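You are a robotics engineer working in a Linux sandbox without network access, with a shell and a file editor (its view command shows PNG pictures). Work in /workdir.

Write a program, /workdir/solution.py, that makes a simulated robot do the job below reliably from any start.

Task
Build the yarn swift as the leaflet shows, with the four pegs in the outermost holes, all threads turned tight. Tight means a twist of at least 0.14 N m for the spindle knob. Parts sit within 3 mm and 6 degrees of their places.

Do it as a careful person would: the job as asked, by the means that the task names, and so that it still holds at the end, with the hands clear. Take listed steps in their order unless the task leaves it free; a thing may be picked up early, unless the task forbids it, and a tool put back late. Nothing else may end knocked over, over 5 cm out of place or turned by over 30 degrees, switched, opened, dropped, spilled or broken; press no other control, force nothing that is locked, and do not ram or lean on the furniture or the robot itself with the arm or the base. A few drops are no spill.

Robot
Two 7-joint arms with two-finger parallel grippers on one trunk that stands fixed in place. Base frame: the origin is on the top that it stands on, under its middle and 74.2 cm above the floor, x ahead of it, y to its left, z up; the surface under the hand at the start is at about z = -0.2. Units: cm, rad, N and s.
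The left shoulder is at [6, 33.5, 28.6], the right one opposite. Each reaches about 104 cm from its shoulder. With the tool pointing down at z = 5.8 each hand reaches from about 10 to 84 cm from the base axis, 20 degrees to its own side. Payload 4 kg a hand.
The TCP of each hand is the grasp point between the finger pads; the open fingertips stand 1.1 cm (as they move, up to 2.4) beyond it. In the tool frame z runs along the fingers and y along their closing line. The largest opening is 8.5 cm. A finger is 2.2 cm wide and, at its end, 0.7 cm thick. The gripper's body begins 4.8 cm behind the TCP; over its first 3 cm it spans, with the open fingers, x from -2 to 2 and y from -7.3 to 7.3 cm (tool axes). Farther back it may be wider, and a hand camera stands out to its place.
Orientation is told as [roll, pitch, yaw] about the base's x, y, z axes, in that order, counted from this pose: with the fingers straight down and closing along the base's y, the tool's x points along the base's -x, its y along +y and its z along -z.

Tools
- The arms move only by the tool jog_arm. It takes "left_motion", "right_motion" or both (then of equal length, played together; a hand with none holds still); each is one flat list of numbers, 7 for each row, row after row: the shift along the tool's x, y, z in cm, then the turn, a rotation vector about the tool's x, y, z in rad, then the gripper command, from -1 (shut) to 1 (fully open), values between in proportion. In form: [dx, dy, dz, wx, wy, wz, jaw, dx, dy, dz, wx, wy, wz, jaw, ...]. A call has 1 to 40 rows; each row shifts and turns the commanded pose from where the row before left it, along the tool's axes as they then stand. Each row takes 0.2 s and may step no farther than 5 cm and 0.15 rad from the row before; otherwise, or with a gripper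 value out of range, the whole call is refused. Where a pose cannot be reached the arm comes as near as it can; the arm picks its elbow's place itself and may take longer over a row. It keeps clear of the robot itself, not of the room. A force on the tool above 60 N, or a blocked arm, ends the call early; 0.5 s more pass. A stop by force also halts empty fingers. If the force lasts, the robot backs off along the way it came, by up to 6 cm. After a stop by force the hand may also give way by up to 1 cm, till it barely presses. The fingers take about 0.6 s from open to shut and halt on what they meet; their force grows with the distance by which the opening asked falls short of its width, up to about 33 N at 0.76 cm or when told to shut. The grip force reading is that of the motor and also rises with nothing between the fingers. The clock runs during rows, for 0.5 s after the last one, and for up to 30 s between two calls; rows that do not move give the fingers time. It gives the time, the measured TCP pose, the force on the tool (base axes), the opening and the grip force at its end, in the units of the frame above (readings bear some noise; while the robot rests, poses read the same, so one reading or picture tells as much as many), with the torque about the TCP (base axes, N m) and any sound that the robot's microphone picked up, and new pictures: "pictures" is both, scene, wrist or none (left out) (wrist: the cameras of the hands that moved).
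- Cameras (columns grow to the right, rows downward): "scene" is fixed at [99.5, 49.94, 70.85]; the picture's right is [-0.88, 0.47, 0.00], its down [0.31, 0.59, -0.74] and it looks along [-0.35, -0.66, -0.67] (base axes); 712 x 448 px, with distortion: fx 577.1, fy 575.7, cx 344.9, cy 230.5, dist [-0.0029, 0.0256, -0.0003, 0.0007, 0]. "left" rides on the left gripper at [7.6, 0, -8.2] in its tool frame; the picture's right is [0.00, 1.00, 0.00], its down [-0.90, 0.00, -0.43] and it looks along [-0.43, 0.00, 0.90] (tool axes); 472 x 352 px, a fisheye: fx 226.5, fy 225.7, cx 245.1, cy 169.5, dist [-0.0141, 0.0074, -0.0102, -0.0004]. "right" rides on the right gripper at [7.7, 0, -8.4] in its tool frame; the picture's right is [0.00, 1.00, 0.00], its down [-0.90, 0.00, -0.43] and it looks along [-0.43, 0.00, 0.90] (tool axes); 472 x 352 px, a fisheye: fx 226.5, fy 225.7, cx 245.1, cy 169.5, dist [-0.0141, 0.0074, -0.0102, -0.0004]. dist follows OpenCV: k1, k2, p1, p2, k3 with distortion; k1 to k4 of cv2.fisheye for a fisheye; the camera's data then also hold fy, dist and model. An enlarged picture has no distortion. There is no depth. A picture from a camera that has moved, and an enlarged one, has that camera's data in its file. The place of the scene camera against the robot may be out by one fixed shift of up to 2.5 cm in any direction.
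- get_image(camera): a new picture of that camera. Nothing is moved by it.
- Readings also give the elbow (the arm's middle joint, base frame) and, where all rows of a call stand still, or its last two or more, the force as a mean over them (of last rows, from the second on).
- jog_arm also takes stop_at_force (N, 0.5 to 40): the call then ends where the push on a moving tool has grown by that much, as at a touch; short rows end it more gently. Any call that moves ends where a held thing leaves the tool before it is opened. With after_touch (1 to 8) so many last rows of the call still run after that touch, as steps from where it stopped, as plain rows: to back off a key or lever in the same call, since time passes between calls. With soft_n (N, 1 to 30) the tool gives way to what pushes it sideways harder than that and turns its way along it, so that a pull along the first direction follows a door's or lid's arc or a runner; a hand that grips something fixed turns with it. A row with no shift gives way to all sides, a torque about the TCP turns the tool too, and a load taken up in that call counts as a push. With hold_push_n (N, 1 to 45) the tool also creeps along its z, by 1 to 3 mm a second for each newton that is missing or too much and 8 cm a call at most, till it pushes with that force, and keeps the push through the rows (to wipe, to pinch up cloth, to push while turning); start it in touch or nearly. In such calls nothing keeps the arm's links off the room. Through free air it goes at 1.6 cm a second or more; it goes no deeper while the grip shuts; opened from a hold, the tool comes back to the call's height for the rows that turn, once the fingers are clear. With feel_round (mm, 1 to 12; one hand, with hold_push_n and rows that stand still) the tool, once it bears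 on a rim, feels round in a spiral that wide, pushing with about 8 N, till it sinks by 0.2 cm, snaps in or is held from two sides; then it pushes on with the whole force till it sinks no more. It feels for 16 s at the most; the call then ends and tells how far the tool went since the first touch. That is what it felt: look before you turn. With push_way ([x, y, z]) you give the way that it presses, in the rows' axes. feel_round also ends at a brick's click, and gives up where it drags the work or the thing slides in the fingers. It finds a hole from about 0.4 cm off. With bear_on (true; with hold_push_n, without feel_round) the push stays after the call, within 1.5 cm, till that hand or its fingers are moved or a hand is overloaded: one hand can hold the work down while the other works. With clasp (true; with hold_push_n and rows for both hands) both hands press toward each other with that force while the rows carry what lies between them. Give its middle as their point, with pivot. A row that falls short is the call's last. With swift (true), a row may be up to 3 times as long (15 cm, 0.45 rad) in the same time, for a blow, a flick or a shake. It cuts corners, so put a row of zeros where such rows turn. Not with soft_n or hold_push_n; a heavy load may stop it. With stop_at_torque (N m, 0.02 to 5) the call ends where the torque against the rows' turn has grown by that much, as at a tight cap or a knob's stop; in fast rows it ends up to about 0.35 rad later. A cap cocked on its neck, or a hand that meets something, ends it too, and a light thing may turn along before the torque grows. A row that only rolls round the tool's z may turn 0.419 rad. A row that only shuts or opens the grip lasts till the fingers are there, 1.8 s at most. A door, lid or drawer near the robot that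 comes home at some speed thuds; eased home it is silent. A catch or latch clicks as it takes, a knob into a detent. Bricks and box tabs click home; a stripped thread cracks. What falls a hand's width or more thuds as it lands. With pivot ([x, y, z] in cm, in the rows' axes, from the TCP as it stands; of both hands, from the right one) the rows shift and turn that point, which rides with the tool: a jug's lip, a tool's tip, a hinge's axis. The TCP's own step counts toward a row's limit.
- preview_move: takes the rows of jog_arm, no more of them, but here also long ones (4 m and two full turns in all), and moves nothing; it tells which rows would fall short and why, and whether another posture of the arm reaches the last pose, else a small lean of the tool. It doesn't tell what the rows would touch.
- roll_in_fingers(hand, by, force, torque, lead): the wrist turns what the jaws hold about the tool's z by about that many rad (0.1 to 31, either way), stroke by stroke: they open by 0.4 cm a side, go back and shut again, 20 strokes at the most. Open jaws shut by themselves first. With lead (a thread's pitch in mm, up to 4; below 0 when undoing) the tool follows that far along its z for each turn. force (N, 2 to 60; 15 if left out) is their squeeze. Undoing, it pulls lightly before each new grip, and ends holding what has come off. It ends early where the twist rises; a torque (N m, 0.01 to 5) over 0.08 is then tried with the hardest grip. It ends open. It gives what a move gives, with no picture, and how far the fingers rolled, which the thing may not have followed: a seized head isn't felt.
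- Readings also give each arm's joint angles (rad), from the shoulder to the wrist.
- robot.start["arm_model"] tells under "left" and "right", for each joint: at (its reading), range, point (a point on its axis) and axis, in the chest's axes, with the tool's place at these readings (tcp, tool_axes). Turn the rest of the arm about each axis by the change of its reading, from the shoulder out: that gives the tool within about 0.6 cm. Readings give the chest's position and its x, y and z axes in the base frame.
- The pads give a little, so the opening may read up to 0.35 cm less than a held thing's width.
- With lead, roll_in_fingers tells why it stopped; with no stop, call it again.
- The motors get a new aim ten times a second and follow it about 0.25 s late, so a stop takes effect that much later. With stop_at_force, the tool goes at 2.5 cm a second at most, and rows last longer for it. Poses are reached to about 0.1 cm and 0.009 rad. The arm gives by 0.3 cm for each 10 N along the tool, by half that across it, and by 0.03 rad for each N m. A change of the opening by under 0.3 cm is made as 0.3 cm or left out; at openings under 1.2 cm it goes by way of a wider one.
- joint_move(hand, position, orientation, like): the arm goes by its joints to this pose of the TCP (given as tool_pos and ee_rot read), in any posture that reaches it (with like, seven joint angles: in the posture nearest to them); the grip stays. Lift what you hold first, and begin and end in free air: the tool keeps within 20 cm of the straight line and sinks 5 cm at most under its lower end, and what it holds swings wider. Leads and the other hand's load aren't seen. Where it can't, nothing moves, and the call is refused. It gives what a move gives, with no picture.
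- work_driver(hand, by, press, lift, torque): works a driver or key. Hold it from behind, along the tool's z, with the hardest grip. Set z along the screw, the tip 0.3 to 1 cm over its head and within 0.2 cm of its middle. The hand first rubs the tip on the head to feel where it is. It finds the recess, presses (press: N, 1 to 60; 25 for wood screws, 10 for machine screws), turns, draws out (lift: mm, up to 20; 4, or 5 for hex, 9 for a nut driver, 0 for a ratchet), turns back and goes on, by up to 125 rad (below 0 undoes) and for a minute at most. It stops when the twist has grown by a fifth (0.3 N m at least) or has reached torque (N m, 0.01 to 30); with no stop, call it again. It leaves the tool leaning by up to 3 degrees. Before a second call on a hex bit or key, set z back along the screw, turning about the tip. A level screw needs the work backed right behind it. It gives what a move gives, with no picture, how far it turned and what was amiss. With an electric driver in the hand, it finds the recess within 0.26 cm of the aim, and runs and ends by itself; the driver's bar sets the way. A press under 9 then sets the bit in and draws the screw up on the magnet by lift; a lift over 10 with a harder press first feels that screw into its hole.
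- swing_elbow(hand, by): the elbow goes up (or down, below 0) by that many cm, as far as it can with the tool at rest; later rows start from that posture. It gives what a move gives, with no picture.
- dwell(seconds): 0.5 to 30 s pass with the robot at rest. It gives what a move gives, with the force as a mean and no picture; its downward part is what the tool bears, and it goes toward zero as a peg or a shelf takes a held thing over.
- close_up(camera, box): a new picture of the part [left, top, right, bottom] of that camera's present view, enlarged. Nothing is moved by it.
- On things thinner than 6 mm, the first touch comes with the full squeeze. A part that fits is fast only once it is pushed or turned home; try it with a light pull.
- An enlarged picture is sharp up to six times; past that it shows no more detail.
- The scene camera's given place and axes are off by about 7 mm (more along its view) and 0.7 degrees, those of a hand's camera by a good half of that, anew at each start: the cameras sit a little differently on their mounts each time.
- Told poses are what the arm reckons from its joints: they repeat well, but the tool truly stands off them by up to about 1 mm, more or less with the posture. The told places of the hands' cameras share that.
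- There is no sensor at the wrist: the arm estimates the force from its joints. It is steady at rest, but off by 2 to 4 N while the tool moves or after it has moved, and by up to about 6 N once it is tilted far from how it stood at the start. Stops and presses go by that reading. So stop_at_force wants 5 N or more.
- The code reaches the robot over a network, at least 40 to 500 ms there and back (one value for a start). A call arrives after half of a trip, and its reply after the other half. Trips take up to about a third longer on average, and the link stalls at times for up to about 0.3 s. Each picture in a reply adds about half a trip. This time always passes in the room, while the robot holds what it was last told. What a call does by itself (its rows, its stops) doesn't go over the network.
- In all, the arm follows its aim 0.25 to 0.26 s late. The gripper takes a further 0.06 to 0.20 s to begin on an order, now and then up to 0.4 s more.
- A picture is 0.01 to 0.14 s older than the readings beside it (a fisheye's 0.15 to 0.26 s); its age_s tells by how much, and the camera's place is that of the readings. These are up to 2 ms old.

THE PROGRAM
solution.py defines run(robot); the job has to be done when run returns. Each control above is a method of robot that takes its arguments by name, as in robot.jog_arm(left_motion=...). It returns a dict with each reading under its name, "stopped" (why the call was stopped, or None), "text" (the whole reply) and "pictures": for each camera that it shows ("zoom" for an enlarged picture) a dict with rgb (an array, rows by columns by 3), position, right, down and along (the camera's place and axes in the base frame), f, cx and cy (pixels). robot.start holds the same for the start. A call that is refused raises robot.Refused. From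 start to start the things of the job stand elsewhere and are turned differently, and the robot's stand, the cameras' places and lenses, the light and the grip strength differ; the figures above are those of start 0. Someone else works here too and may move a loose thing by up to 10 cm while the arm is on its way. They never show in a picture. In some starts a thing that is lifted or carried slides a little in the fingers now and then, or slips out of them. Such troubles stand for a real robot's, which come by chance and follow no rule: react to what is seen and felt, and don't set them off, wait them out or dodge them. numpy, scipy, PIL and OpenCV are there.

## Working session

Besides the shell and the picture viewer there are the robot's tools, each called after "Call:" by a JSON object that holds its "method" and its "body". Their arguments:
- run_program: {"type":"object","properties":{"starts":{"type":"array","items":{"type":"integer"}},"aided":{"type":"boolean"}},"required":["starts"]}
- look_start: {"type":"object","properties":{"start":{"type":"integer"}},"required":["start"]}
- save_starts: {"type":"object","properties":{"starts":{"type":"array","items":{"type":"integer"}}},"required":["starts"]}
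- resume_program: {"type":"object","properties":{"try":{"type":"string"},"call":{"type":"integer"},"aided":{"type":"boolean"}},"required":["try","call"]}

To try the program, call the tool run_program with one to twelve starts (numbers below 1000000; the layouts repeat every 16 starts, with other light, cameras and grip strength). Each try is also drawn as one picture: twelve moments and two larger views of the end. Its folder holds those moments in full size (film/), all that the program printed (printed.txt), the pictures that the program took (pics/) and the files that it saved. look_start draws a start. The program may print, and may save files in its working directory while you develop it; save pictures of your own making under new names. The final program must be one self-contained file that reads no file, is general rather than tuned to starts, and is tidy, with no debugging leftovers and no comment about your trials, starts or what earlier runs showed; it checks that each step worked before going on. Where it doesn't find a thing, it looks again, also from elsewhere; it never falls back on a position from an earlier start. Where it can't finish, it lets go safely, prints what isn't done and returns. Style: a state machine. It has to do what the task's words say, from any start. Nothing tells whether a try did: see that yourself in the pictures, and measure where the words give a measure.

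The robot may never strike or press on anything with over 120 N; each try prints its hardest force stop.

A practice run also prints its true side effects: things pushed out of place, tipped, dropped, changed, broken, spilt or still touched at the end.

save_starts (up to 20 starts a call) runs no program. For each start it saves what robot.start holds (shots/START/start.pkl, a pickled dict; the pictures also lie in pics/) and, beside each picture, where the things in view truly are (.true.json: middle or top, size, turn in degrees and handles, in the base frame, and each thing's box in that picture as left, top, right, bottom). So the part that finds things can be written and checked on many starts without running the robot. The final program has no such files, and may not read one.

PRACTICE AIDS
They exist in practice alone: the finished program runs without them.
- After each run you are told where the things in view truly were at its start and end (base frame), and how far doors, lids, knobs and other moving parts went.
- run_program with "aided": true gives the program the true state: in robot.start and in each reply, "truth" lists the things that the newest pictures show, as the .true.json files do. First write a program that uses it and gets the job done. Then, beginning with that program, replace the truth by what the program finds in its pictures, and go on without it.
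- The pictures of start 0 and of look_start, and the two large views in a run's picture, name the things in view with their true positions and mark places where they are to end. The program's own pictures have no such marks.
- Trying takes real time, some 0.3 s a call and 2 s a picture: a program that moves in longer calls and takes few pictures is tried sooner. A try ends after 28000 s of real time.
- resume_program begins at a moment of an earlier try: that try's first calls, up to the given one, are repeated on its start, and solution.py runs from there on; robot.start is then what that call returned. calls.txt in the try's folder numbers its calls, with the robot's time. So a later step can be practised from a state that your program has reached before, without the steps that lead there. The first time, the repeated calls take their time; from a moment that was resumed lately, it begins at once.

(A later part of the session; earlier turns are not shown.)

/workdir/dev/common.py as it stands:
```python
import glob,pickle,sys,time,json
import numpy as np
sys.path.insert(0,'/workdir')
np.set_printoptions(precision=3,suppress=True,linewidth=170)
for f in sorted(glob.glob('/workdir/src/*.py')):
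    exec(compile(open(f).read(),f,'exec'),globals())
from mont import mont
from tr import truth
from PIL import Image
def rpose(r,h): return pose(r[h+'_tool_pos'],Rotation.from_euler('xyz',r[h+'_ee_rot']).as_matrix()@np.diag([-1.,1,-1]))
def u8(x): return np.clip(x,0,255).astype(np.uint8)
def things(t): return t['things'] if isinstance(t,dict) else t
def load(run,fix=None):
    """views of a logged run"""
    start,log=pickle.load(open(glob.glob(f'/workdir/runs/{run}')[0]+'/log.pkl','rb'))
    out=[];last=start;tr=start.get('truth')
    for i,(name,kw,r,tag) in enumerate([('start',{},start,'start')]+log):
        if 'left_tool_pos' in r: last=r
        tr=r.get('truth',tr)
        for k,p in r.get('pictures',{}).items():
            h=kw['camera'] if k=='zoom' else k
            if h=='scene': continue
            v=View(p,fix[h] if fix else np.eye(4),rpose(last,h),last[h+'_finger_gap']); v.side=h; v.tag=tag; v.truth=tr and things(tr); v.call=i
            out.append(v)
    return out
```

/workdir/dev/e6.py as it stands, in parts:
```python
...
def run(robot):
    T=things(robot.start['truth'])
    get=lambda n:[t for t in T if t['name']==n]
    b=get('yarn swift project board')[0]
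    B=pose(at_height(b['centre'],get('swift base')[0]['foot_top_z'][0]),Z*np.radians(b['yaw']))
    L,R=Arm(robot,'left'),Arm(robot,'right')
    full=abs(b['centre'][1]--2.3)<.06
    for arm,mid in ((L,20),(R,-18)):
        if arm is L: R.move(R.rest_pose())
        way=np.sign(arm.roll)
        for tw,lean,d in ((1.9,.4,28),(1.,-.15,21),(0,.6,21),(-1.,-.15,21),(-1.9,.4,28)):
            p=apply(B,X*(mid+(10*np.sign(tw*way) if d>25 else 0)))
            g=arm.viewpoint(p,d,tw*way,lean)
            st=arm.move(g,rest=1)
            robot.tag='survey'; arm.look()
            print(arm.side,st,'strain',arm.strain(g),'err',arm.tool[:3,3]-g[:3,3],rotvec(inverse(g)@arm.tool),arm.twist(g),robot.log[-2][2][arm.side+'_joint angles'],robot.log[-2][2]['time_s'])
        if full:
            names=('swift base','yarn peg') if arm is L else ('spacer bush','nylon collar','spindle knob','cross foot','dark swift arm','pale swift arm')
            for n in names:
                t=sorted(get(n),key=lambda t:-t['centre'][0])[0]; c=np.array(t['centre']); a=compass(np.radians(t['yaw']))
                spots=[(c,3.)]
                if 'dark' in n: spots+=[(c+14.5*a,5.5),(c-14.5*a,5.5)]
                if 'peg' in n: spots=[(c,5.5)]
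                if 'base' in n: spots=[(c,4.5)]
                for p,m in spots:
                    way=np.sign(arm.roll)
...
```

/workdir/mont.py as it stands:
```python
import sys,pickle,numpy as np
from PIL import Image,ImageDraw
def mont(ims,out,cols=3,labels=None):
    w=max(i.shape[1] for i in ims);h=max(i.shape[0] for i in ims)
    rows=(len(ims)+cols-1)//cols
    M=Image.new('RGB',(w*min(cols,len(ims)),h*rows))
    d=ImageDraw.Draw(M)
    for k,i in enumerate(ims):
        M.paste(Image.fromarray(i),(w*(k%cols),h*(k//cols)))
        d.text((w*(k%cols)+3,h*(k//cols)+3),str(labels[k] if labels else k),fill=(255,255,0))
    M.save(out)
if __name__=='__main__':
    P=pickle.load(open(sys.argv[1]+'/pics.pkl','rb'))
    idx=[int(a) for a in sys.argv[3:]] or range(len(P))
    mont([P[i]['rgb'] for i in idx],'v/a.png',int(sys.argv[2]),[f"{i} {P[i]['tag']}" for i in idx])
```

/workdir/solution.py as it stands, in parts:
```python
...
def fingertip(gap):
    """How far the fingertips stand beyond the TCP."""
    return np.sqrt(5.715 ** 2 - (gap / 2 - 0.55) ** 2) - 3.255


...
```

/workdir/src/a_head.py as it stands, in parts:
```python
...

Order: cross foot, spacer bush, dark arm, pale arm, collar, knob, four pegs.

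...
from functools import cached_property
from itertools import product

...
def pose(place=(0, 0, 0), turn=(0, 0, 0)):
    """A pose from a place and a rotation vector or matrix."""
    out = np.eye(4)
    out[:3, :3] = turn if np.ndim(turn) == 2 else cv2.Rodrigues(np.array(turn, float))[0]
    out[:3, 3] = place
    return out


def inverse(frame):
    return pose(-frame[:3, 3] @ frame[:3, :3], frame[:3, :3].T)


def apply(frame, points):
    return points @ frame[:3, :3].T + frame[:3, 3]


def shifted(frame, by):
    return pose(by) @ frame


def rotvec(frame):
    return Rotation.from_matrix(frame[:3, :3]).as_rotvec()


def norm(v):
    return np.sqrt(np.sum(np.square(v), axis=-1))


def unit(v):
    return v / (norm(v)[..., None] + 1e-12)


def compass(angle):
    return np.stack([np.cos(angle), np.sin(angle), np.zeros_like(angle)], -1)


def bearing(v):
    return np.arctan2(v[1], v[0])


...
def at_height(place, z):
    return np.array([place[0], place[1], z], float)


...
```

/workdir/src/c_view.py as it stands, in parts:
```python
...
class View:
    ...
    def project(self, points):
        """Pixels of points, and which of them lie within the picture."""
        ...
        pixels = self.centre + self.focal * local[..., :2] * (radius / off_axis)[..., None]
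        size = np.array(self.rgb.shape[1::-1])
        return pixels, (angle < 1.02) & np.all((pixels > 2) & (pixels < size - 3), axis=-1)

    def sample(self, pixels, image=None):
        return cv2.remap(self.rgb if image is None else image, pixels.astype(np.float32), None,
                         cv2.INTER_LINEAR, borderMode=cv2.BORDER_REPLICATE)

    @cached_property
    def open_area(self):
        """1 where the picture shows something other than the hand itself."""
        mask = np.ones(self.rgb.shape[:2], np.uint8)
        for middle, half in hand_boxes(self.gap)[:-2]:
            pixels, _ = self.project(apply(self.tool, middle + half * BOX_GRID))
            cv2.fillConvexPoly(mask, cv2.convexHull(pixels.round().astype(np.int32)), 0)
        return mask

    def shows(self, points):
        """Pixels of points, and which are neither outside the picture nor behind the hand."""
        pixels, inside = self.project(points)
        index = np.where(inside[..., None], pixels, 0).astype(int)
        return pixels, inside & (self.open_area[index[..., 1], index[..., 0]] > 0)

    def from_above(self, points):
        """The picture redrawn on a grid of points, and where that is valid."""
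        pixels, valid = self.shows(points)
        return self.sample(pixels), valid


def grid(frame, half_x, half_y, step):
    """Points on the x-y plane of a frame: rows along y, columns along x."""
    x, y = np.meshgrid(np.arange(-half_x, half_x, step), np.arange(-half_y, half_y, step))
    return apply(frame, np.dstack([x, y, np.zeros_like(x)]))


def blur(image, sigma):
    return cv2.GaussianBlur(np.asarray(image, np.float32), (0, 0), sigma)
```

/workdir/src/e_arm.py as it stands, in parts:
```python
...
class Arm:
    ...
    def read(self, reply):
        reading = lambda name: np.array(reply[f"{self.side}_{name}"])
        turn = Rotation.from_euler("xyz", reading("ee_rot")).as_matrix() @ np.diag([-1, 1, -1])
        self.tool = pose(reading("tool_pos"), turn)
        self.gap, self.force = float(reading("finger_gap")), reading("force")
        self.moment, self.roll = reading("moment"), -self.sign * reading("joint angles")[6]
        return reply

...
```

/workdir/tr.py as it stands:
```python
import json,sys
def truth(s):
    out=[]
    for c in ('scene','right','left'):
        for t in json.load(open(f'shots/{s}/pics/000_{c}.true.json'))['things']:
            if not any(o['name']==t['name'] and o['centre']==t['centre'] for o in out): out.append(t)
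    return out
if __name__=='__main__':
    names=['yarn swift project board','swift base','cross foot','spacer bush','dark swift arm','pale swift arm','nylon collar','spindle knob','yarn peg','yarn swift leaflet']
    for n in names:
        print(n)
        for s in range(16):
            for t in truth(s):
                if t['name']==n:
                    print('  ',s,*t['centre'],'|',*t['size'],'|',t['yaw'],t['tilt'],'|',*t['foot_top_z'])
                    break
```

View /workdir/v/a.png

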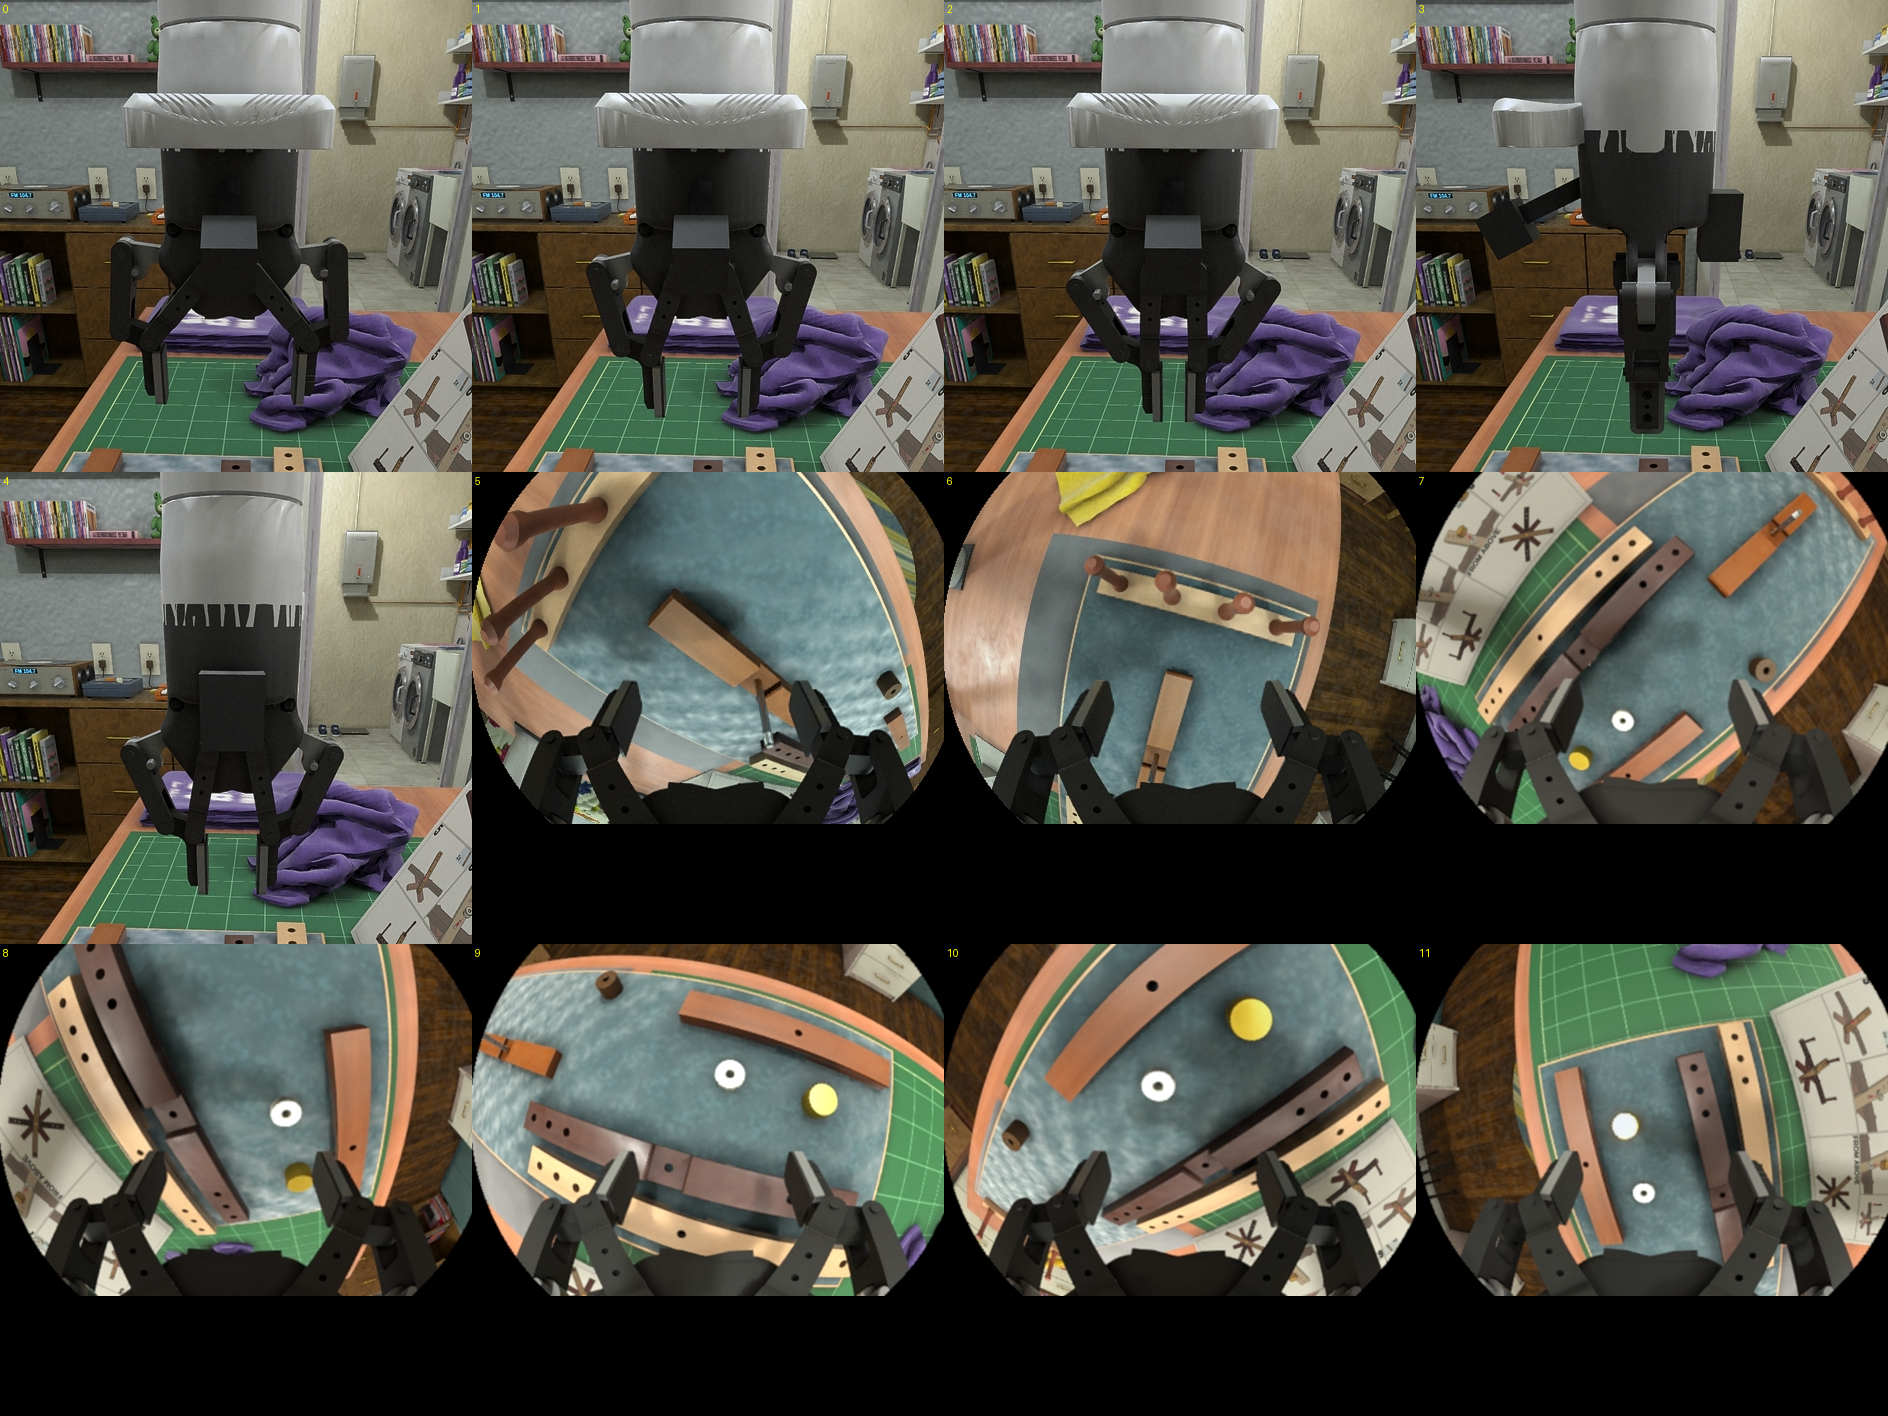

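```bash
cd /workdir && cat > dev/t2.py <<'EOF'
exec(open('/workdir/dev/common.py').read())
V=[v for v in load('014_start10') if v.tag=='hand']
ims=[]
for v in (V[1],V[2],V[3]):
    F=pose((52,-17,28),np.column_stack([X,-Z,Y]))
    im=u8(255*(v.sample(v.project(grid(F,11,12,1/25))[0])/255)**.5).copy()
    for k in range(0,25):
        cv2.line(im,(k*25,0),(k*25,600),(255,0,0) if (k-11)%5==0 else (0,160,255),1) ; cv2.line(im,(0,k*25),(600,k*25),(255,0,0) if k%5==0 else (0,160,255),1)
    ims.append(im)
mont(ims,'v/a.png',3)
EOF
python3 dev/t2.py
```

```text
(no output)
```

View /workdir/v/a.png

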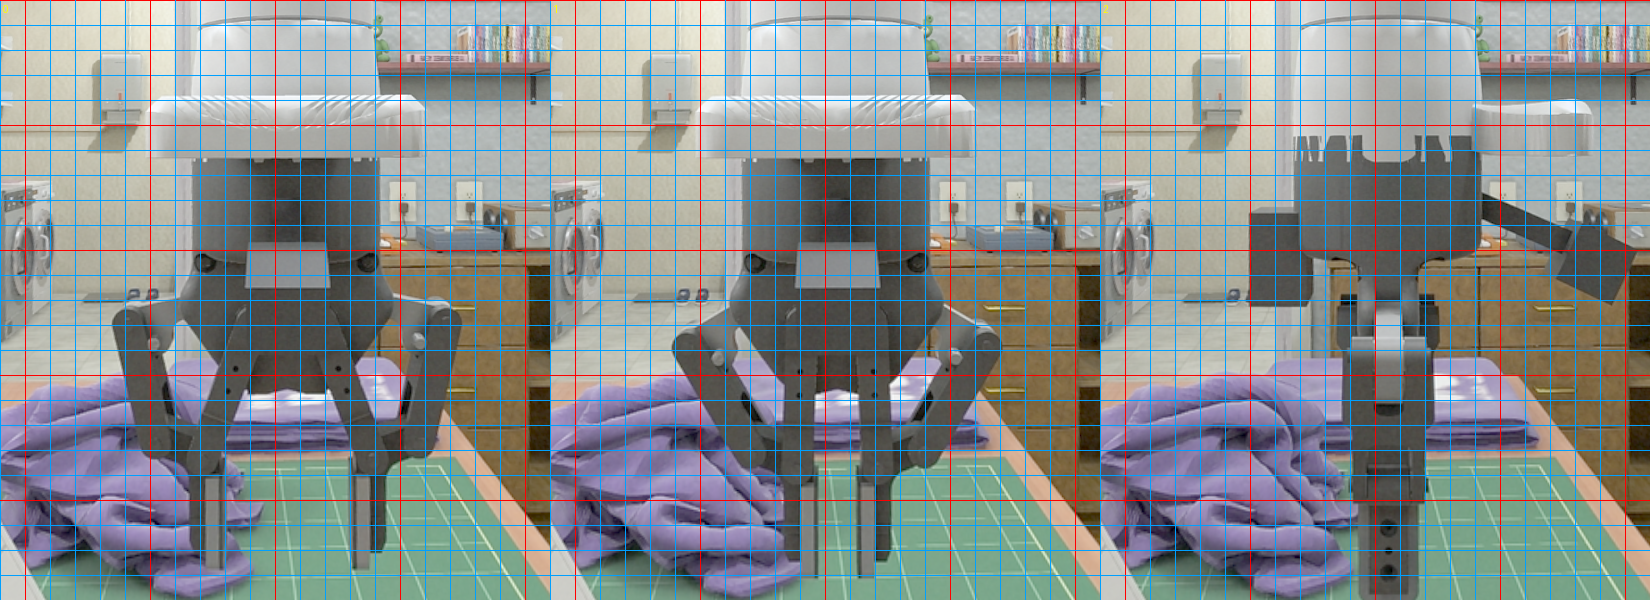

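```bash
cd /workdir && cat > src/b_shapes.py <<'EOF'
# ---------------------------------------------------------------- shapes

BOX_GRID = np.array(list(product(np.linspace(-1, 1, 5), repeat=3)))


def line(a, b, spacing=0.3):
    """An edge as rows of point and direction."""
    a, b = np.array([a, b], float)
    count = int(norm(b - a) / spacing) + 1
    points = a + np.outer((np.arange(count) + 0.5) / count, b - a)
    return np.c_[points, np.tile(unit(b - a), (count, 1))]


def ring(centre, radius, count=36):
    angles = np.arange(count) * 2 * np.pi / count
    return np.c_[centre + radius * compass(angles), compass(angles + np.pi / 2)]


def rectangle(left, right, half_width, z, spacing=0.3):
    corners = [(left, -half_width, z), (right, -half_width, z),
               (right, half_width, z), (left, half_width, z)]
    return np.vstack([line(corners[i - 1], corners[i], spacing) for i in range(4)])


def box_distance(points, middle, half):
    out = np.abs(points - middle) - half
    return norm(np.maximum(out, 0)) + np.minimum(out.max(-1), 0)


def box_skin(middle, half, spacing=1.0):
    """Points all over the faces of a box."""
    points = np.array(list(product(*[np.linspace(-1, 1, int(2 * h / spacing) + 2) for h in half])))
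    return middle + half * points[np.abs(points).max(1) == 1]


class Turned:
    """A solid of revolution about z. Its profile is a closed loop of (radius, height)."""

    def __init__(self, scale, *profile):
        self.profile = scale * np.array(profile, float)
        self.radius, self.top = self.profile.max(0)
        self.bottom = self.profile[:, 1].min()
        self.middle = Z * (self.top + self.bottom) / 2
        self.half = np.array([self.radius, self.radius, (self.top - self.bottom) / 2])
        self.rings = np.vstack([ring(z * Z, r) for r, z in self.profile if r > 0])
        self.skin = np.vstack([ring(z * Z, r, 8)[:, :3] for a, b in self.walls()
                               for r, z in np.linspace(a, b, int(norm(b - a)) + 2)])

    def walls(self):
        return zip(self.profile, np.roll(self.profile, -1, axis=0))

    def edges(self, eye):
        found = [self.rings]
        for (r0, z0), (r1, z1) in self.walls():
            if z1 - z0 < 0.25:
                continue
            cosine = (r0 + (r1 - r0) * (eye[2] - z0) / (z1 - z0)) / (norm(eye[:2]) + 1e-9)
            if abs(cosine) < 0.95:
                for out in compass(bearing(eye) + np.arccos(cosine) * np.array([-1, 1])):
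                    found.append(line(r0 * out + z0 * Z, r1 * out + z1 * Z, 0.12))
        return np.vstack(found)

    def distance(self, points):
        at = np.c_[norm(points[:, :2]) + 1e-6, points[:, 2]]
        nearest, inside = np.full(len(at), np.inf), np.zeros(len(at), bool)
        for a, b in self.walls():
            if a[0] > 0 or b[0] > 0:
                share = np.clip((at - a) @ (b - a) / norm(b - a) ** 2, 0, 1)
                nearest = np.minimum(nearest, norm(at - a - np.outer(share, b - a)))
            if a[1] != b[1]:
                crossing = a[0] + (at[:, 1] - a[1]) * (b[0] - a[0]) / (b[1] - a[1])
                inside ^= ((a[1] > at[:, 1]) != (b[1] > at[:, 1])) & (at[:, 0] < crossing)
        return np.where(inside, -nearest, nearest)


class Bar:
    """A bar along x, with holes (place, radius) and a half-lap notch above (1) or below (-1)."""

    def __init__(self, scale, length, notch, holes):
        self.half = scale * np.array([length / 2, 1.8, 1.0])
        self.middle, self.bottom, self.top = scale * Z, 0.0, 2.0 * scale
        self.notch, self.holes = notch, scale * np.reshape(holes, (-1, 2))
        self.lap, self.mouth = 1.84 * scale, 2.04 * scale
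        self.skin = box_skin(self.middle, self.half)
        self.skin = self.skin[self.distance(self.skin) < 0.01]
        end, side, mid = self.half
        cut_face, whole_face = mid + notch * mid, mid - notch * mid
        found = [rectangle(-end, end, side, whole_face), rectangle(-self.lap, self.lap, side, mid),
                 rectangle(-end, -self.mouth, side, cut_face), rectangle(self.mouth, end, side, cut_face)]
        for place, radius in self.holes:
            for z in (whole_face, cut_face if place else mid):
                found.append(ring(place * X + z * Z, radius))
        self.lines = np.vstack(found)

    def edges(self, eye):
        return self.lines

    def distance(self, points):
        lap = box_distance(points, self.middle * (1 + self.notch), (self.lap, 9, self.half[2]))
        out = np.maximum(box_distance(points, self.middle, self.half), -lap)
        for place, radius in self.holes:
            out = np.maximum(out, radius - np.hypot(points[:, 0] - place, points[:, 1]))
        return out


class Block:
    """A plain box whose top face has an outline, and a rim inside that if given."""

    def __init__(self, scale, length, width, bottom, top, rim=0.0):
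        self.bottom, self.top = scale * bottom, scale * top
        self.middle = Z * (self.top + self.bottom) / 2
        self.half = scale * np.array([length, width, top - bottom]) / 2
        x, y, _ = self.half
        self.lines = np.vstack([rectangle(inset - x, x - inset, y - inset, self.top, x / 60 + 0.2)
                                for inset in {0.0, rim * scale}])

    def edges(self, eye):
        return self.lines

    def distance(self, points):
        return box_distance(points, self.middle, self.half)


def kit(scale):
    """The shapes of the kit. A part's origin is the middle of the face that it sits on."""
    bore = [(0, 0.46)]
    holes = bore + [(side * place, 0.53) for side in (-1, 1) for place in (12.0, 15.0, 18.3)]
    return {
        "board": Block(scale, 82, 33, -1, 0, rim=0.3),
        "rack": Block(scale, 3.6, 28, 0, 2),
        "base": Bar(scale, 26, 1, []),
        "spindle": Turned(scale, (0, 1), (0.39, 1), (0.39, 9.1), (0.29, 9.2), (0, 9.2)),
        "cross foot": Bar(scale, 26, -1, bore),
        "dark arm": Bar(scale, 40, 1, holes),
        "pale arm": Bar(scale, 40, -1, holes),
        "bush": Turned(scale, (0.56, 0), (1.6, 0), (1.6, 2.8), (0.56, 2.8), (0.44, 2.68), (0.44, 0.12)),
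        "collar": Turned(scale, (0.56, 0), (1.5, 0), (1.5, 1.0), (0.56, 1.0), (0.44, 0.88), (0.44, 0.12)),
        "knob": Turned(scale, (0.45, 0), (1.7, 0), (1.7, 2.1), (1.6, 2.2), (0, 2.2), (0, 1.6), (0.45, 1.6)),
        "peg": Turned(scale, (0, -1.6), (0.48, -1.6), (0.48, 0), (1.1, 0), (1.1, 0.3), (0.75, 1.2),
                      (0.75, 8.0), (0.95, 9.0), (0.5, 9.6), (0, 9.6)),
    }


@dataclass(eq=False)
class Body:
    """A shape at a pose. `support` is the share of its edges that pictures bore out."""
    shape: object
    pose: np.ndarray
    support: float = 0.0
    growth: float = 1.0

    @property
    def place(self):
        return self.pose[:3, 3]

    @property
    def middle(self):
        return apply(self.pose, self.shape.middle)

    def at(self, frame):
        return Body(self.shape, frame)

    def distance(self, points):
        local = apply(inverse(self.pose), points)
        out = box_distance(local, self.shape.middle, self.shape.half)
        near = out < 1.0
        if near.any():
            out[near] = self.shape.distance(local[near])
        return out


def distance_to(bodies, points, limit=3.0):
    """How far the points are from the nearest of the bodies, up to a limit."""
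    out = np.full(points.shape[:-1], limit)
    low, high = points.reshape(-1, 3).min(0) - limit, points.reshape(-1, 3).max(0) + limit
    for body in bodies:
        half = np.abs(body.pose[:3, :3]) @ body.shape.half
        if np.all(body.middle + half > low) and np.all(body.middle - half < high):
            out = np.minimum(out, body.distance(points))
    return out


def fingertip(gap):
    """How far the fingertips stand beyond the TCP."""
    return np.sqrt(5.715 ** 2 - (gap / 2 - 0.55) ** 2) - 3.255


def hand_boxes(gap):
    """The hand as boxes (middle, half size) in the tool frame: fingers, palm, cameras, wrist."""
    tip, side = fingertip(gap), gap / 2
    spans = [((-1.1, 1.1), (side, side + 0.75), (tip - 0.7, tip)),
             ((-1.1, 1.1), (side, side + 1.4), (tip - 3.8, tip - 0.7)),
             ((-1.8, 1.8), (side, side + 3.3), (tip - 5.0, tip - 3.8)),
             ((-1.9, 1.9), (side * 0.6, side * 0.6 + 4.7), (-4.8, tip - 5.0))]
    spans += [(x, (-y[1], -y[0]), z) for x, y, z in spans]
    spans += [((-2.0, 2.0), (-7.0, 7.0), (-9.0, -4.8)),
              ((4.0, 9.9), (-1.4, 1.4), (-11.5, -8.2)),
              ((-5.6, -3.0), (-1.9, 1.9), (-12.0, -8.1)),
              ((3.0, 8.1), (-4.8, 4.8), (-16.5, -14.1)),
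              ((-3.8, 3.8), (-3.8, 3.8), (-34.0, -9.8))]
    return [(np.mean(s, 1), np.ptp(s, axis=1) / 2) for s in np.array(spans)]


EOF
sed -i 's/hand_boxes(self.gap)\[:-2\]/hand_boxes(self.gap)[:9]/' src/c_view.py
cat > dev/t3.py <<'EOF'
exec(open('/workdir/dev/common.py').read())
def tboard(T):
    b=[t for t in T if 'project' in t['name']][0]; z=[t for t in T if t['name']=='swift base'][0]['foot_top_z'][0]
    return pose(at_height(b['centre'],z),Z*np.radians(b['yaw'])),b['size'][0]/82
V=load('014_start10'); B,s=tboard(truth(10))
G=grid(B,39,16,.125)
ims=[]
for v in V:
    if v.tag in('survey',):
        im,ok=v.from_above(G); g=np.log(im.mean(2)+10); h=blur(g,1)-blur(g,5)
        ims.append(u8((128+h*2500)*ok)[...,None].repeat(3,2))
v=V[3]; ims.append(u8(v.rgb+60*(1-v.open_area)[...,None])[96:])
mont(ims,'v/a.png',3)
EOF
python3 dev/t3.py
```

```text
(no output)
```

View /workdir/v/a.png

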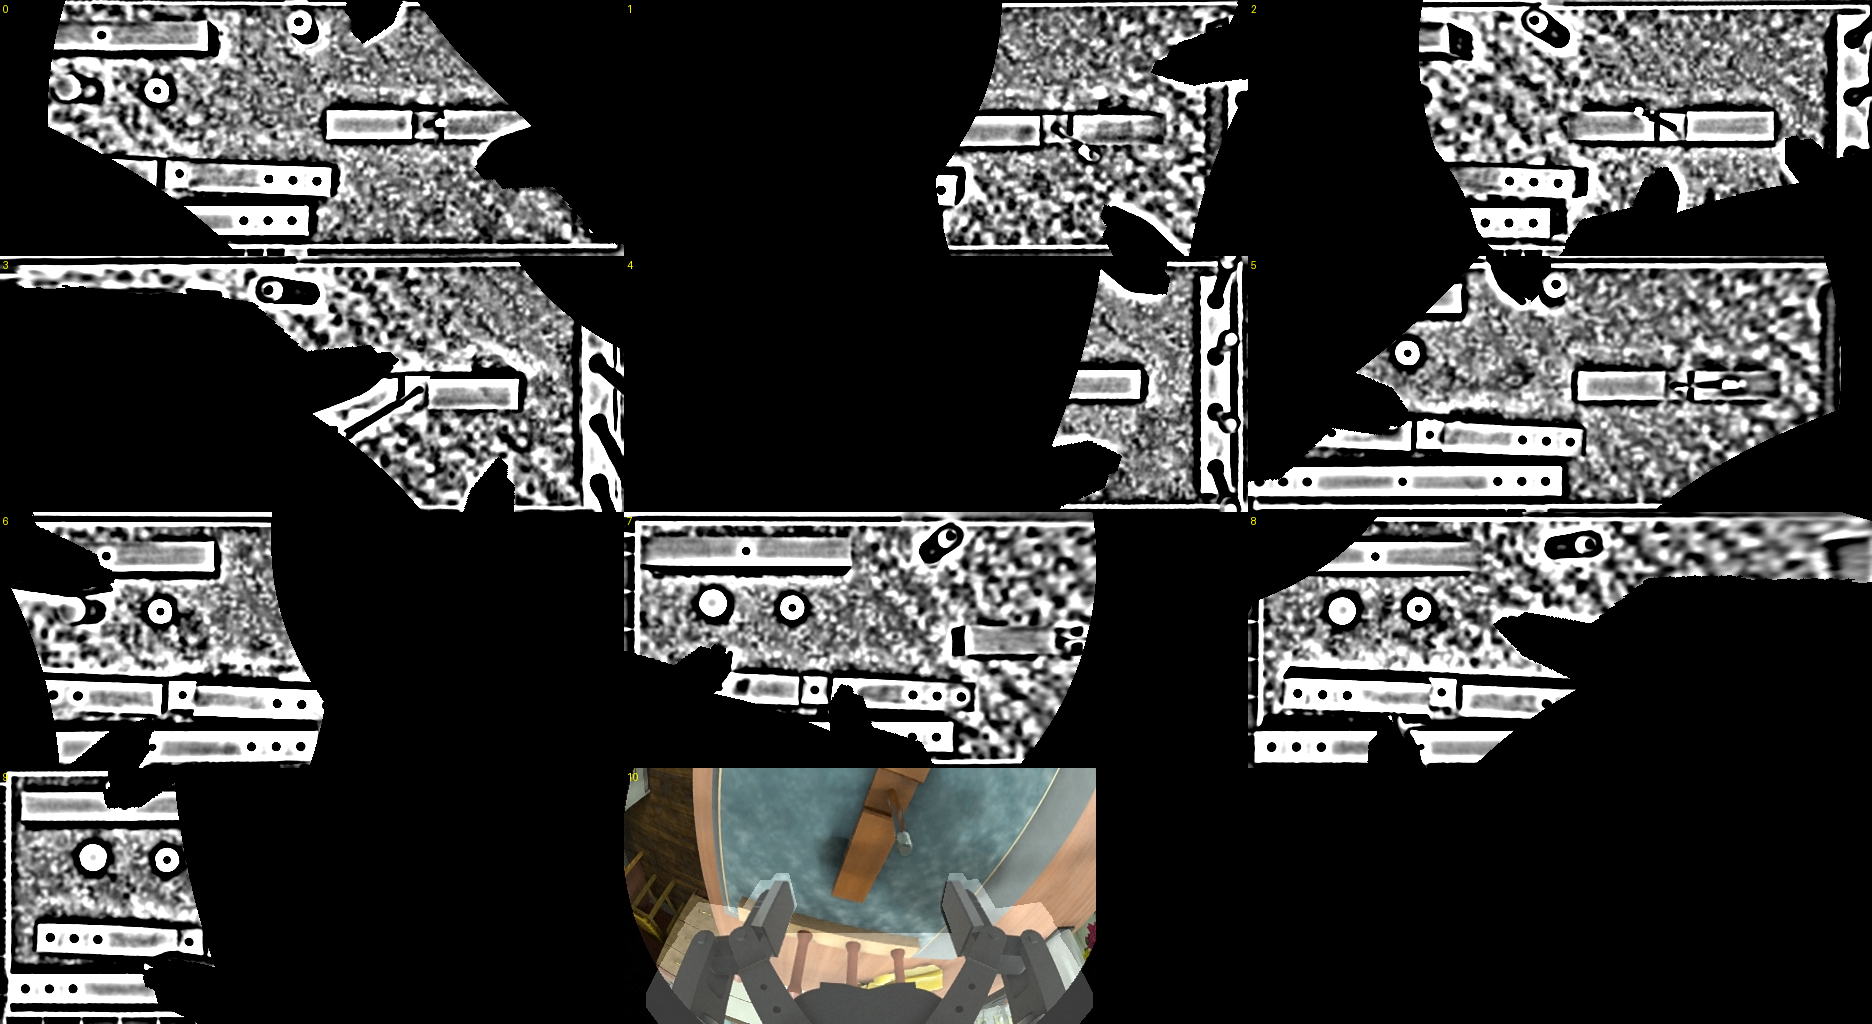

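```bash
cd /workdir && cat > src/d1_calib.py <<'EOF'
def blueness(image):
    red, green, blue = np.moveaxis(np.log(image + 8), -1, 0)
    return np.minimum(blue - red, 3 * (blue - green) + 0.45)


def felt_texture(view, points):
    """The fine pattern of the felt on a grid of points; zero where there is no felt in sight."""
    image, valid = view.from_above(points)
    valid &= unit(view.pose[:3, 3] - points)[..., 2] > 0.62
    if valid.sum() < 100:
        return np.zeros(valid.shape, np.float32)
    blue, shade = blueness(blur(image, 1)), np.log(image.mean(-1) + 10)
    felt = valid & (blue > np.percentile(blue[valid], 65) - 0.2)
    felt &= np.abs(blur(shade, 1) - blur(shade, 4)) < 0.09
    felt = cv2.erode(felt.astype(np.float32), np.ones((5, 5)))
    fine, coarse = (blur(shade * felt, s) / (blur(felt, s) + 1e-6) for s in (1, 4))
    return (fine - coarse) * felt


def felt_matches(views, board, reach, step=0.125, half=15):
    """Spots of felt seen in two views: the views' numbers and the two lines of sight."""
    points = grid(board.pose, board.shape.half[0] + 2, board.shape.half[1] + 2, step)
    on_board = board.distance(points - 0.5 * Z) < -0.4
    textures = [felt_texture(view, points) * on_board for view in views]
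    reach, matches = int(reach / step), []
    spots = [range(half + reach, n - half - reach, half) for n in on_board.shape]
    for (i, j), row, col in product(combinations(range(len(views)), 2), *spots):
        patch, window = (textures[k][row - n:row + n, col - n:col + n]
                         for k, n in ((i, half), (j, half + reach)))
        if np.mean(patch != 0) < 0.7 or np.mean(window != 0) < 0.5:
            continue
        score = cv2.matchTemplate(window, patch, cv2.TM_CCORR_NORMED)
        _, best, _, (u, v) = cv2.minMaxLoc(score)
        if best > 0.55 and 0 < min(u, v) and max(u, v) < 2 * reach:
            shift = np.array([u + vertex(*score[v, u - 1:u + 2]), v + vertex(*score[v - 1:v + 2, u])])
            spot = points[row, col]
            twin = spot + board.pose[:3, :2] @ (shift - reach) * step
            matches.append(((i, j), (apply(inverse(views[i].pose), spot), apply(inverse(views[j].pose), twin))))
    return [np.array(column) for column in zip(*matches)]


def calibrate(views, board):
    """Correct one camera's place so that its views agree on the felt. Returns it and the felt's height."""
    told = np.array([view.told for view in views])
    height, found = board.place[2], np.zeros(6)
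    for reach in (1.75, 0.5):
        matches = felt_matches(views, board.at(shifted(board.pose, (height - board.place[2]) * Z)), reach)
        if not matches or len(matches[0]) < 25:
            raise Setback("too little of the felt is in sight")
        pairs, rays = matches

        def misfit(values):
            cameras = (told @ pose(values[:3], values[3:6]))[pairs]
            eyes, ways = cameras[..., :3, 3], np.einsum("nkij,nkj->nki", cameras[..., :3, :3], rays)
            hits = eyes + ways * ((values[6] - eyes[..., 2]) / ways[..., 2])[..., None]
            return np.r_[(hits[:, 0] - hits[:, 1])[:, :2].ravel(), 0.05 * values[:3], 2 * values[3:6]]

        values = np.r_[found, height]
        for loss, scale in (("soft_l1", 0.1), ("cauchy", 0.07)):
            values = least_squares(misfit, values, loss=loss, f_scale=scale).x
        found, height = values[:6], values[6]
        for view in views:
            view.pose = view.told @ pose(found[:3], found[3:])
    note("calib", len(pairs), values[:3], values[3:6] * 1000, height, np.median(np.abs(misfit(values))))  # dev
    return pose(found[:3], found[3:]), height


EOF
cat > src/d2_fit.py <<'EOF'
# ---------------------------------------------------------------- measuring by edges

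SIGHT_STEPS = 0.04 + 14 * np.linspace(0, 1, 40) ** 2


def edges_in_sight(body, view, others, most=320):
    """Points and directions of the body's edges that nothing hides from a view."""
    eye = view.pose[:3, 3]
    edges = body.shape.edges(apply(inverse(body.pose), eye))
    points, along = apply(body.pose, edges[:, :3]), edges[:, 3:] @ body.pose[:3, :3].T
    keep = np.flatnonzero(view.shows(points)[1] & (norm(np.cross(unit(eye - points), along)) > 0.3))
    keep = keep[::len(keep) // (2 * most) + 1]
    if len(keep):
        sight = points[keep, None] + unit(eye - points[keep])[:, None] * SIGHT_STEPS[:, None]
        keep = keep[(body.distance(sight).min(1) > -0.008) & (distance_to(others, sight, 0.1)[:, 4:].min(1) > 0)]
    return points[keep], along[keep]


def edge_evidence(body, view, others, reach):
    """For each edge point: the way across it, its scale, and offsets (cm) and strengths of edges nearby."""
    points, along = edges_in_sight(body, view, others)
    if len(points) < 8:
        return None
    across = unit(np.cross(along, points - view.pose[:3, 3]))
    pixels, ahead, aside = (view.project(points + 0.01 * way)[0] for way in (0, along, across))
    tangent = unit(ahead - pixels)
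    normal = tangent[:, ::-1] * (1, -1)
    per_cm = np.sum((aside - pixels) * normal, axis=1) / 0.01
    count = int(reach * np.median(np.abs(per_cm))) + 4
    steps = np.arange(-count, count + 1)
    probes = pixels[:, None] + steps[:, None] * normal[:, None]
    slope = np.stack([view.sample(probes, image) for image in view.slopes], -1)
    sharp, skew = (norm(np.einsum("nmcd,nd->nmc", slope, way)) for way in (normal, tangent))
    before, here, after = sharp[:, :-2], sharp[:, 1:-1], sharp[:, 2:]
    strength = here ** 2 / (here ** 2 + 1 + 6 * skew[:, 1:-1] ** 2) * (here >= before) * (here > after)
    strength *= 0.7 + 0.3 * here / (here + 4)
    offsets = (steps[1:-1] + vertex(before, here, after)) / per_cm[:, None]
    best = np.argsort(np.abs(offsets) / (20 * reach) - strength, axis=1)[:, :5]
    return (points, across, np.abs(per_cm),
            np.take_along_axis(offsets, best, 1), np.take_along_axis(strength, best, 1))


def fit(body, views, shift, turn, others=(), about=None, growth=0.0):
    """Move a body until its edges lie on those in the views.

    `shift`, `turn` and `growth` tell how far off it may be, along the axes of the frame `about`.
    """
    about = pose(body.middle, body.pose[:3, :3]) if about is None else about
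    spread = np.r_[np.broadcast_to(shift, 3), np.broadcast_to(turn, 3), growth] + 1e-6
    relative, values = inverse(about) @ body.pose, np.zeros(7)
    reach = np.clip(2 * max(spread[:3].max(), 2 * spread[3:6].max()), 0.3, 4)
    trials = np.random.default_rng(0).normal(size=(40, 7)) * np.linspace(0, 1.1, 40)[:, None] ** 0.4
    result, last = Body(body.shape, body.pose), False
    while True:
        seen = [e for e in (edge_evidence(result, view, others, reach) for view in views) if e]
        if not seen:
            return Body(body.shape, body.pose)
        points, across, per_cm, offsets, strength = (np.concatenate(column) for column in zip(*seen))
        frame = result.pose @ inverse(relative)
        points, across = apply(inverse(frame), points), across @ frame[:3, :3]
        lever = np.c_[across, np.cross(points, across), np.sum(points * across, axis=1)] * spread
        outer = (lever[:, :, None] * lever[:, None]).reshape(-1, 49)
        steps = trials * np.minimum(1, 0.5 * reach / (np.abs(lever).max(0) + 1e-9))
        steps = steps[:1 if last else None]
        for width in np.geomspace(reach / 4, reach / 9, 10):
            variance = width ** 2 + (0.6 / per_cm) ** 2
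            miss = offsets - (steps @ lever.T)[..., None]
            match = strength * np.exp(-0.5 * miss ** 2 / variance[:, None])
            weight = 0.25 * match / (match.sum(-1, keepdims=True) + 0.2) / variance[:, None]
            stiffness = (weight.sum(-1) @ outer).reshape(-1, 7, 7) + np.eye(7)
            pull = np.sum(weight * miss, axis=-1) @ lever - (values + steps)
            steps = steps + np.linalg.solve(stiffness, pull[..., None])[..., 0]
        support = match.max(-1).mean(-1)
        best = np.argmax(support - 0.002 * norm(values + steps) ** 2)
        values, change = values + steps[best], steps[best] * spread
        result = Body(body.shape, frame @ pose(change[:3], change[3:6]) @ relative,
                      support[best] * min(1, len(points) / 30), 1 + change[6])
        if last or growth:
            return result
        reach, last = max(reach / 2.5, 0.15), reach < 0.4


EOF
python3 - <<'EOF'
import re
p='/workdir/src/c_view.py'; s=open(p).read()
s=s.replace('''    def shows(self''','''    @cached_property
    def slopes(self):
        """The colours' gradients along columns and rows, in units of what grain and texture give."""
        smooth = blur(np.sqrt(self.rgb + 12), 1.3 if self.fisheye is None else 0.6)
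        slopes = [cv2.Scharr(smooth, -1, *order) for order in ((1, 0), (0, 1))]
        size = np.hypot(norm(slopes[0]), norm(slopes[1]))
        grain = 2 * np.percentile(size[20:200, 100:-100], 35) + 0.5
        return [slope * self.open_area[..., None] / np.float32(grain) for slope in slopes]

    def shows(self''')
s+='''def vertex(before, here, after):
    """Where a parabola through three samples peaks, counted from the middle one."""
    return np.clip(0.5 * (after - before) / np.maximum(2 * here - before - after, 1e-9), -1, 1)


'''
open(p,'w').write(s)
p='/workdir/src/a_head.py'; s=open(p).read()
s=s.replace("import product","import combinations, product")
s=s.replace('''Rotation

# ---''','''Rotation


class Setback(Exception):
    """A step did not work out."""


def note(*words): print(*words)  # dev
# ---''',1)
open(p,'w').write(s)
EOF
cat >> dev/common.py <<'EOF'
def tboard(T):
    b=[t for t in T if 'project' in t['name']][0]; z=[t for t in T if t['name']=='swift base'][0]['foot_top_z'][0]
    return pose(at_height(b['centre'],z),Z*np.radians(b['yaw'])),b['size'][0]/82
def draw(v,bodies,others=(),k=1,crop=None):
    im=cv2.resize(u8(v.rgb),None,fx=k,fy=k,interpolation=cv2.INTER_CUBIC); allp=[]
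    for b in bodies:
        p,_=edges_in_sight(b,v,[o for o in list(others)+list(bodies) if o is not b])
        for q in v.project(p)[0]:
            q=((q+.5)*k-.5).round().astype(int); allp.append(q); im[max(q[1]-1,0):q[1]+1,max(q[0]-1,0):q[0]+1]=(0,255,0)
    if crop and allp:
        c=np.clip(np.mean(allp,0).astype(int),crop//2,np.array(im.shape[1::-1])-crop//2); im=im[c[1]-crop//2:c[1]+crop//2,c[0]-crop//2:c[0]+crop//2]
    return im
EOF
cat > dev/t3.py <<'EOF'
exec(open('/workdir/dev/common.py').read())
for st in (10,0,9,12):
    V=load(f'014_start{st}'); B,s=tboard(truth(st)); K=kit(s)
    for h in('left','right'):
        t=time.time(); W=[v for v in V if v.side==h and v.tag in('survey',)]
        fix,z=calibrate(W,Body(K['board'],shifted(B,[.3,.3,.3])))
        print(st,h,B[2,3],time.time()-t,(inverse(W[0].tool)@W[0].pose)[:3,3])
EOF
python3 dev/t3.py
```

```text
calib 363 [ 0.014 -0.17  -0.128] [-0.184  8.161  4.864] 0.2584444334577205 0.022227171747325247
10 left 0.2 0.8915350437164307 [ 7.77   0.062 -8.503]
calib 295 [ 0.457  0.058 -0.313] [ 5.408 -1.891  1.273] 0.17932448949960475 0.02082506043802468
10 right 0.2 0.7327847480773926 [ 7.74   0.443 -8.792]
calib 363 [ 0.455 -0.559 -1.294] [-5.769 12.346 -7.328] 0.6859332830882232 0.02522807453930831
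0 left 0.7 0.8501901626586914 [ 8.461  0.469 -9.182]
calib 458 [0.017 0.096 0.003] [ 3.973 -3.365  1.686] 0.8678917481108978 0.029067337921990344
0 right 0.7 0.9538455009460449 [ 7.596 -0.019 -8.481]
calib 538 [ 0.447 -0.398  0.502] [ 2.37   2.582 -1.74 ] 0.8047175338889546 0.02277401557711567
9 left 0.8 0.9870595932006836 [ 7.638  0.489 -7.839]
calib 307 [-0.001  0.491 -0.462] [-0.541  4.551  6.446] 0.8607764500003372 0.031459796013840524
9 right 0.8 0.7722771167755127 [ 7.428 -0.022 -9.124]
calib 254 [-0.017 -0.404 -0.091] [ 3.771  4.378 -0.462] 0.44675391653481394 0.039085874656688446
12 left 0.5 0.7363696098327637 [ 7.902 -0.011 -8.384]
calib 339 [ 0.199  0.32  -0.494] [-5.8    2.436 -1.228] 0.5445134410258959 0.02998310975604035
12 right 0.5 0.8166253566741943 [ 7.582  0.165 -9.045]
```

```bash
cd /workdir && cat >> dev/common.py <<'EOF'
NAMES={'swift base':'base','cross foot':'cross foot','spacer bush':'bush','dark swift arm':'dark arm','pale swift arm':'pale arm','nylon collar':'collar','spindle knob':'knob','yarn peg':'peg'}
def tbody(t,K):
    sh=K[NAMES[t['name']]]; return Body(sh,pose(np.array(t['centre'])-sh.middle,Z*np.radians(t['yaw'])))
def calibrated(run,st):
    V=load(run); B,s=tboard(truth(st)); K=kit(s); fix={}
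    for h in('left','right'): fix[h],z=calibrate([v for v in V if v.side==h and v.tag=='survey'],Body(K['board'],B))
    return load(run,fix),B,s
EOF
cat > dev/t4.py <<'EOF'
exec(open('/workdir/dev/common.py').read())
V,B,s=calibrated('014_start10',10); K=kit(s); ims=[]
for n in NAMES:
    W=[v for v in V if v.tag==n]
    t=sorted([t for t in truth(10) if t['name']==n],key=lambda t:-t['centre'][0])[0]
    b=tbody(t,K)
    if 'bush' in n: W=W[:1]
    t0=time.time(); f=fit(b,W,.3,.02); print(n,f.place,f.place-b.place,rotvec(inverse(b.pose)@f.pose),round(f.support,2),round(time.time()-t0,2))
    bs=[f]+([Body(K['spindle'],f.pose)] if 'base' in n else [])
    ims+=[draw(W[i],bs) for i in {'swift base':(0,1),'yarn peg':(0,2),'dark swift arm':(0,1,4)}.get(n,(0,))]
mont(ims,'v/a.png',4)
EOF
python3 dev/t4.py
```

```text
calib 361 [ 0.021 -0.181 -0.119] [-0.575  7.932  4.441] 0.25322409440165716 0.02175409088073188
calib 293 [ 0.466  0.051 -0.31 ] [ 5.163 -2.244  0.83 ] 0.1798371901535957 0.020598662680171742
swift base [59.125 11.762  3.573] [-0.075 -0.038  0.01 ] [ 0.007 -0.012 -0.001] 0.2 0.1
cross foot [ 67.285 -26.686   0.258] [-0.115  0.014 -0.006] [0.013 0.001 0.   ] 0.48 0.09
spacer bush [69.829 -3.83   0.189] [-0.171 -0.13  -0.1  ] [ 0.    -0.005  0.   ] 0.11 0.04
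dark swift arm [ 51.613 -17.752   0.289] [-0.087 -0.052  0.026] [-0.001 -0.011  0.002] 0.26 0.38
pale swift arm [ 46.208 -20.413   0.457] [ 0.008 -0.113  0.194] [-0.04  -0.003 -0.002] 0.44 0.1
nylon collar [ 61.443 -21.009   0.307] [-0.057 -0.009  0.075] [-0.038 -0.01   0.   ] 0.38 0.11
spindle knob [ 61.025 -30.074   0.338] [-0.075 -0.074  0.069] [-0.011  0.001  0.   ] 0.31 0.1
yarn peg [70.221 32.011  2.184] [0.121 0.011 0.03 ] [-0.007 -0.005 -0.   ] 0.28 0.18
```

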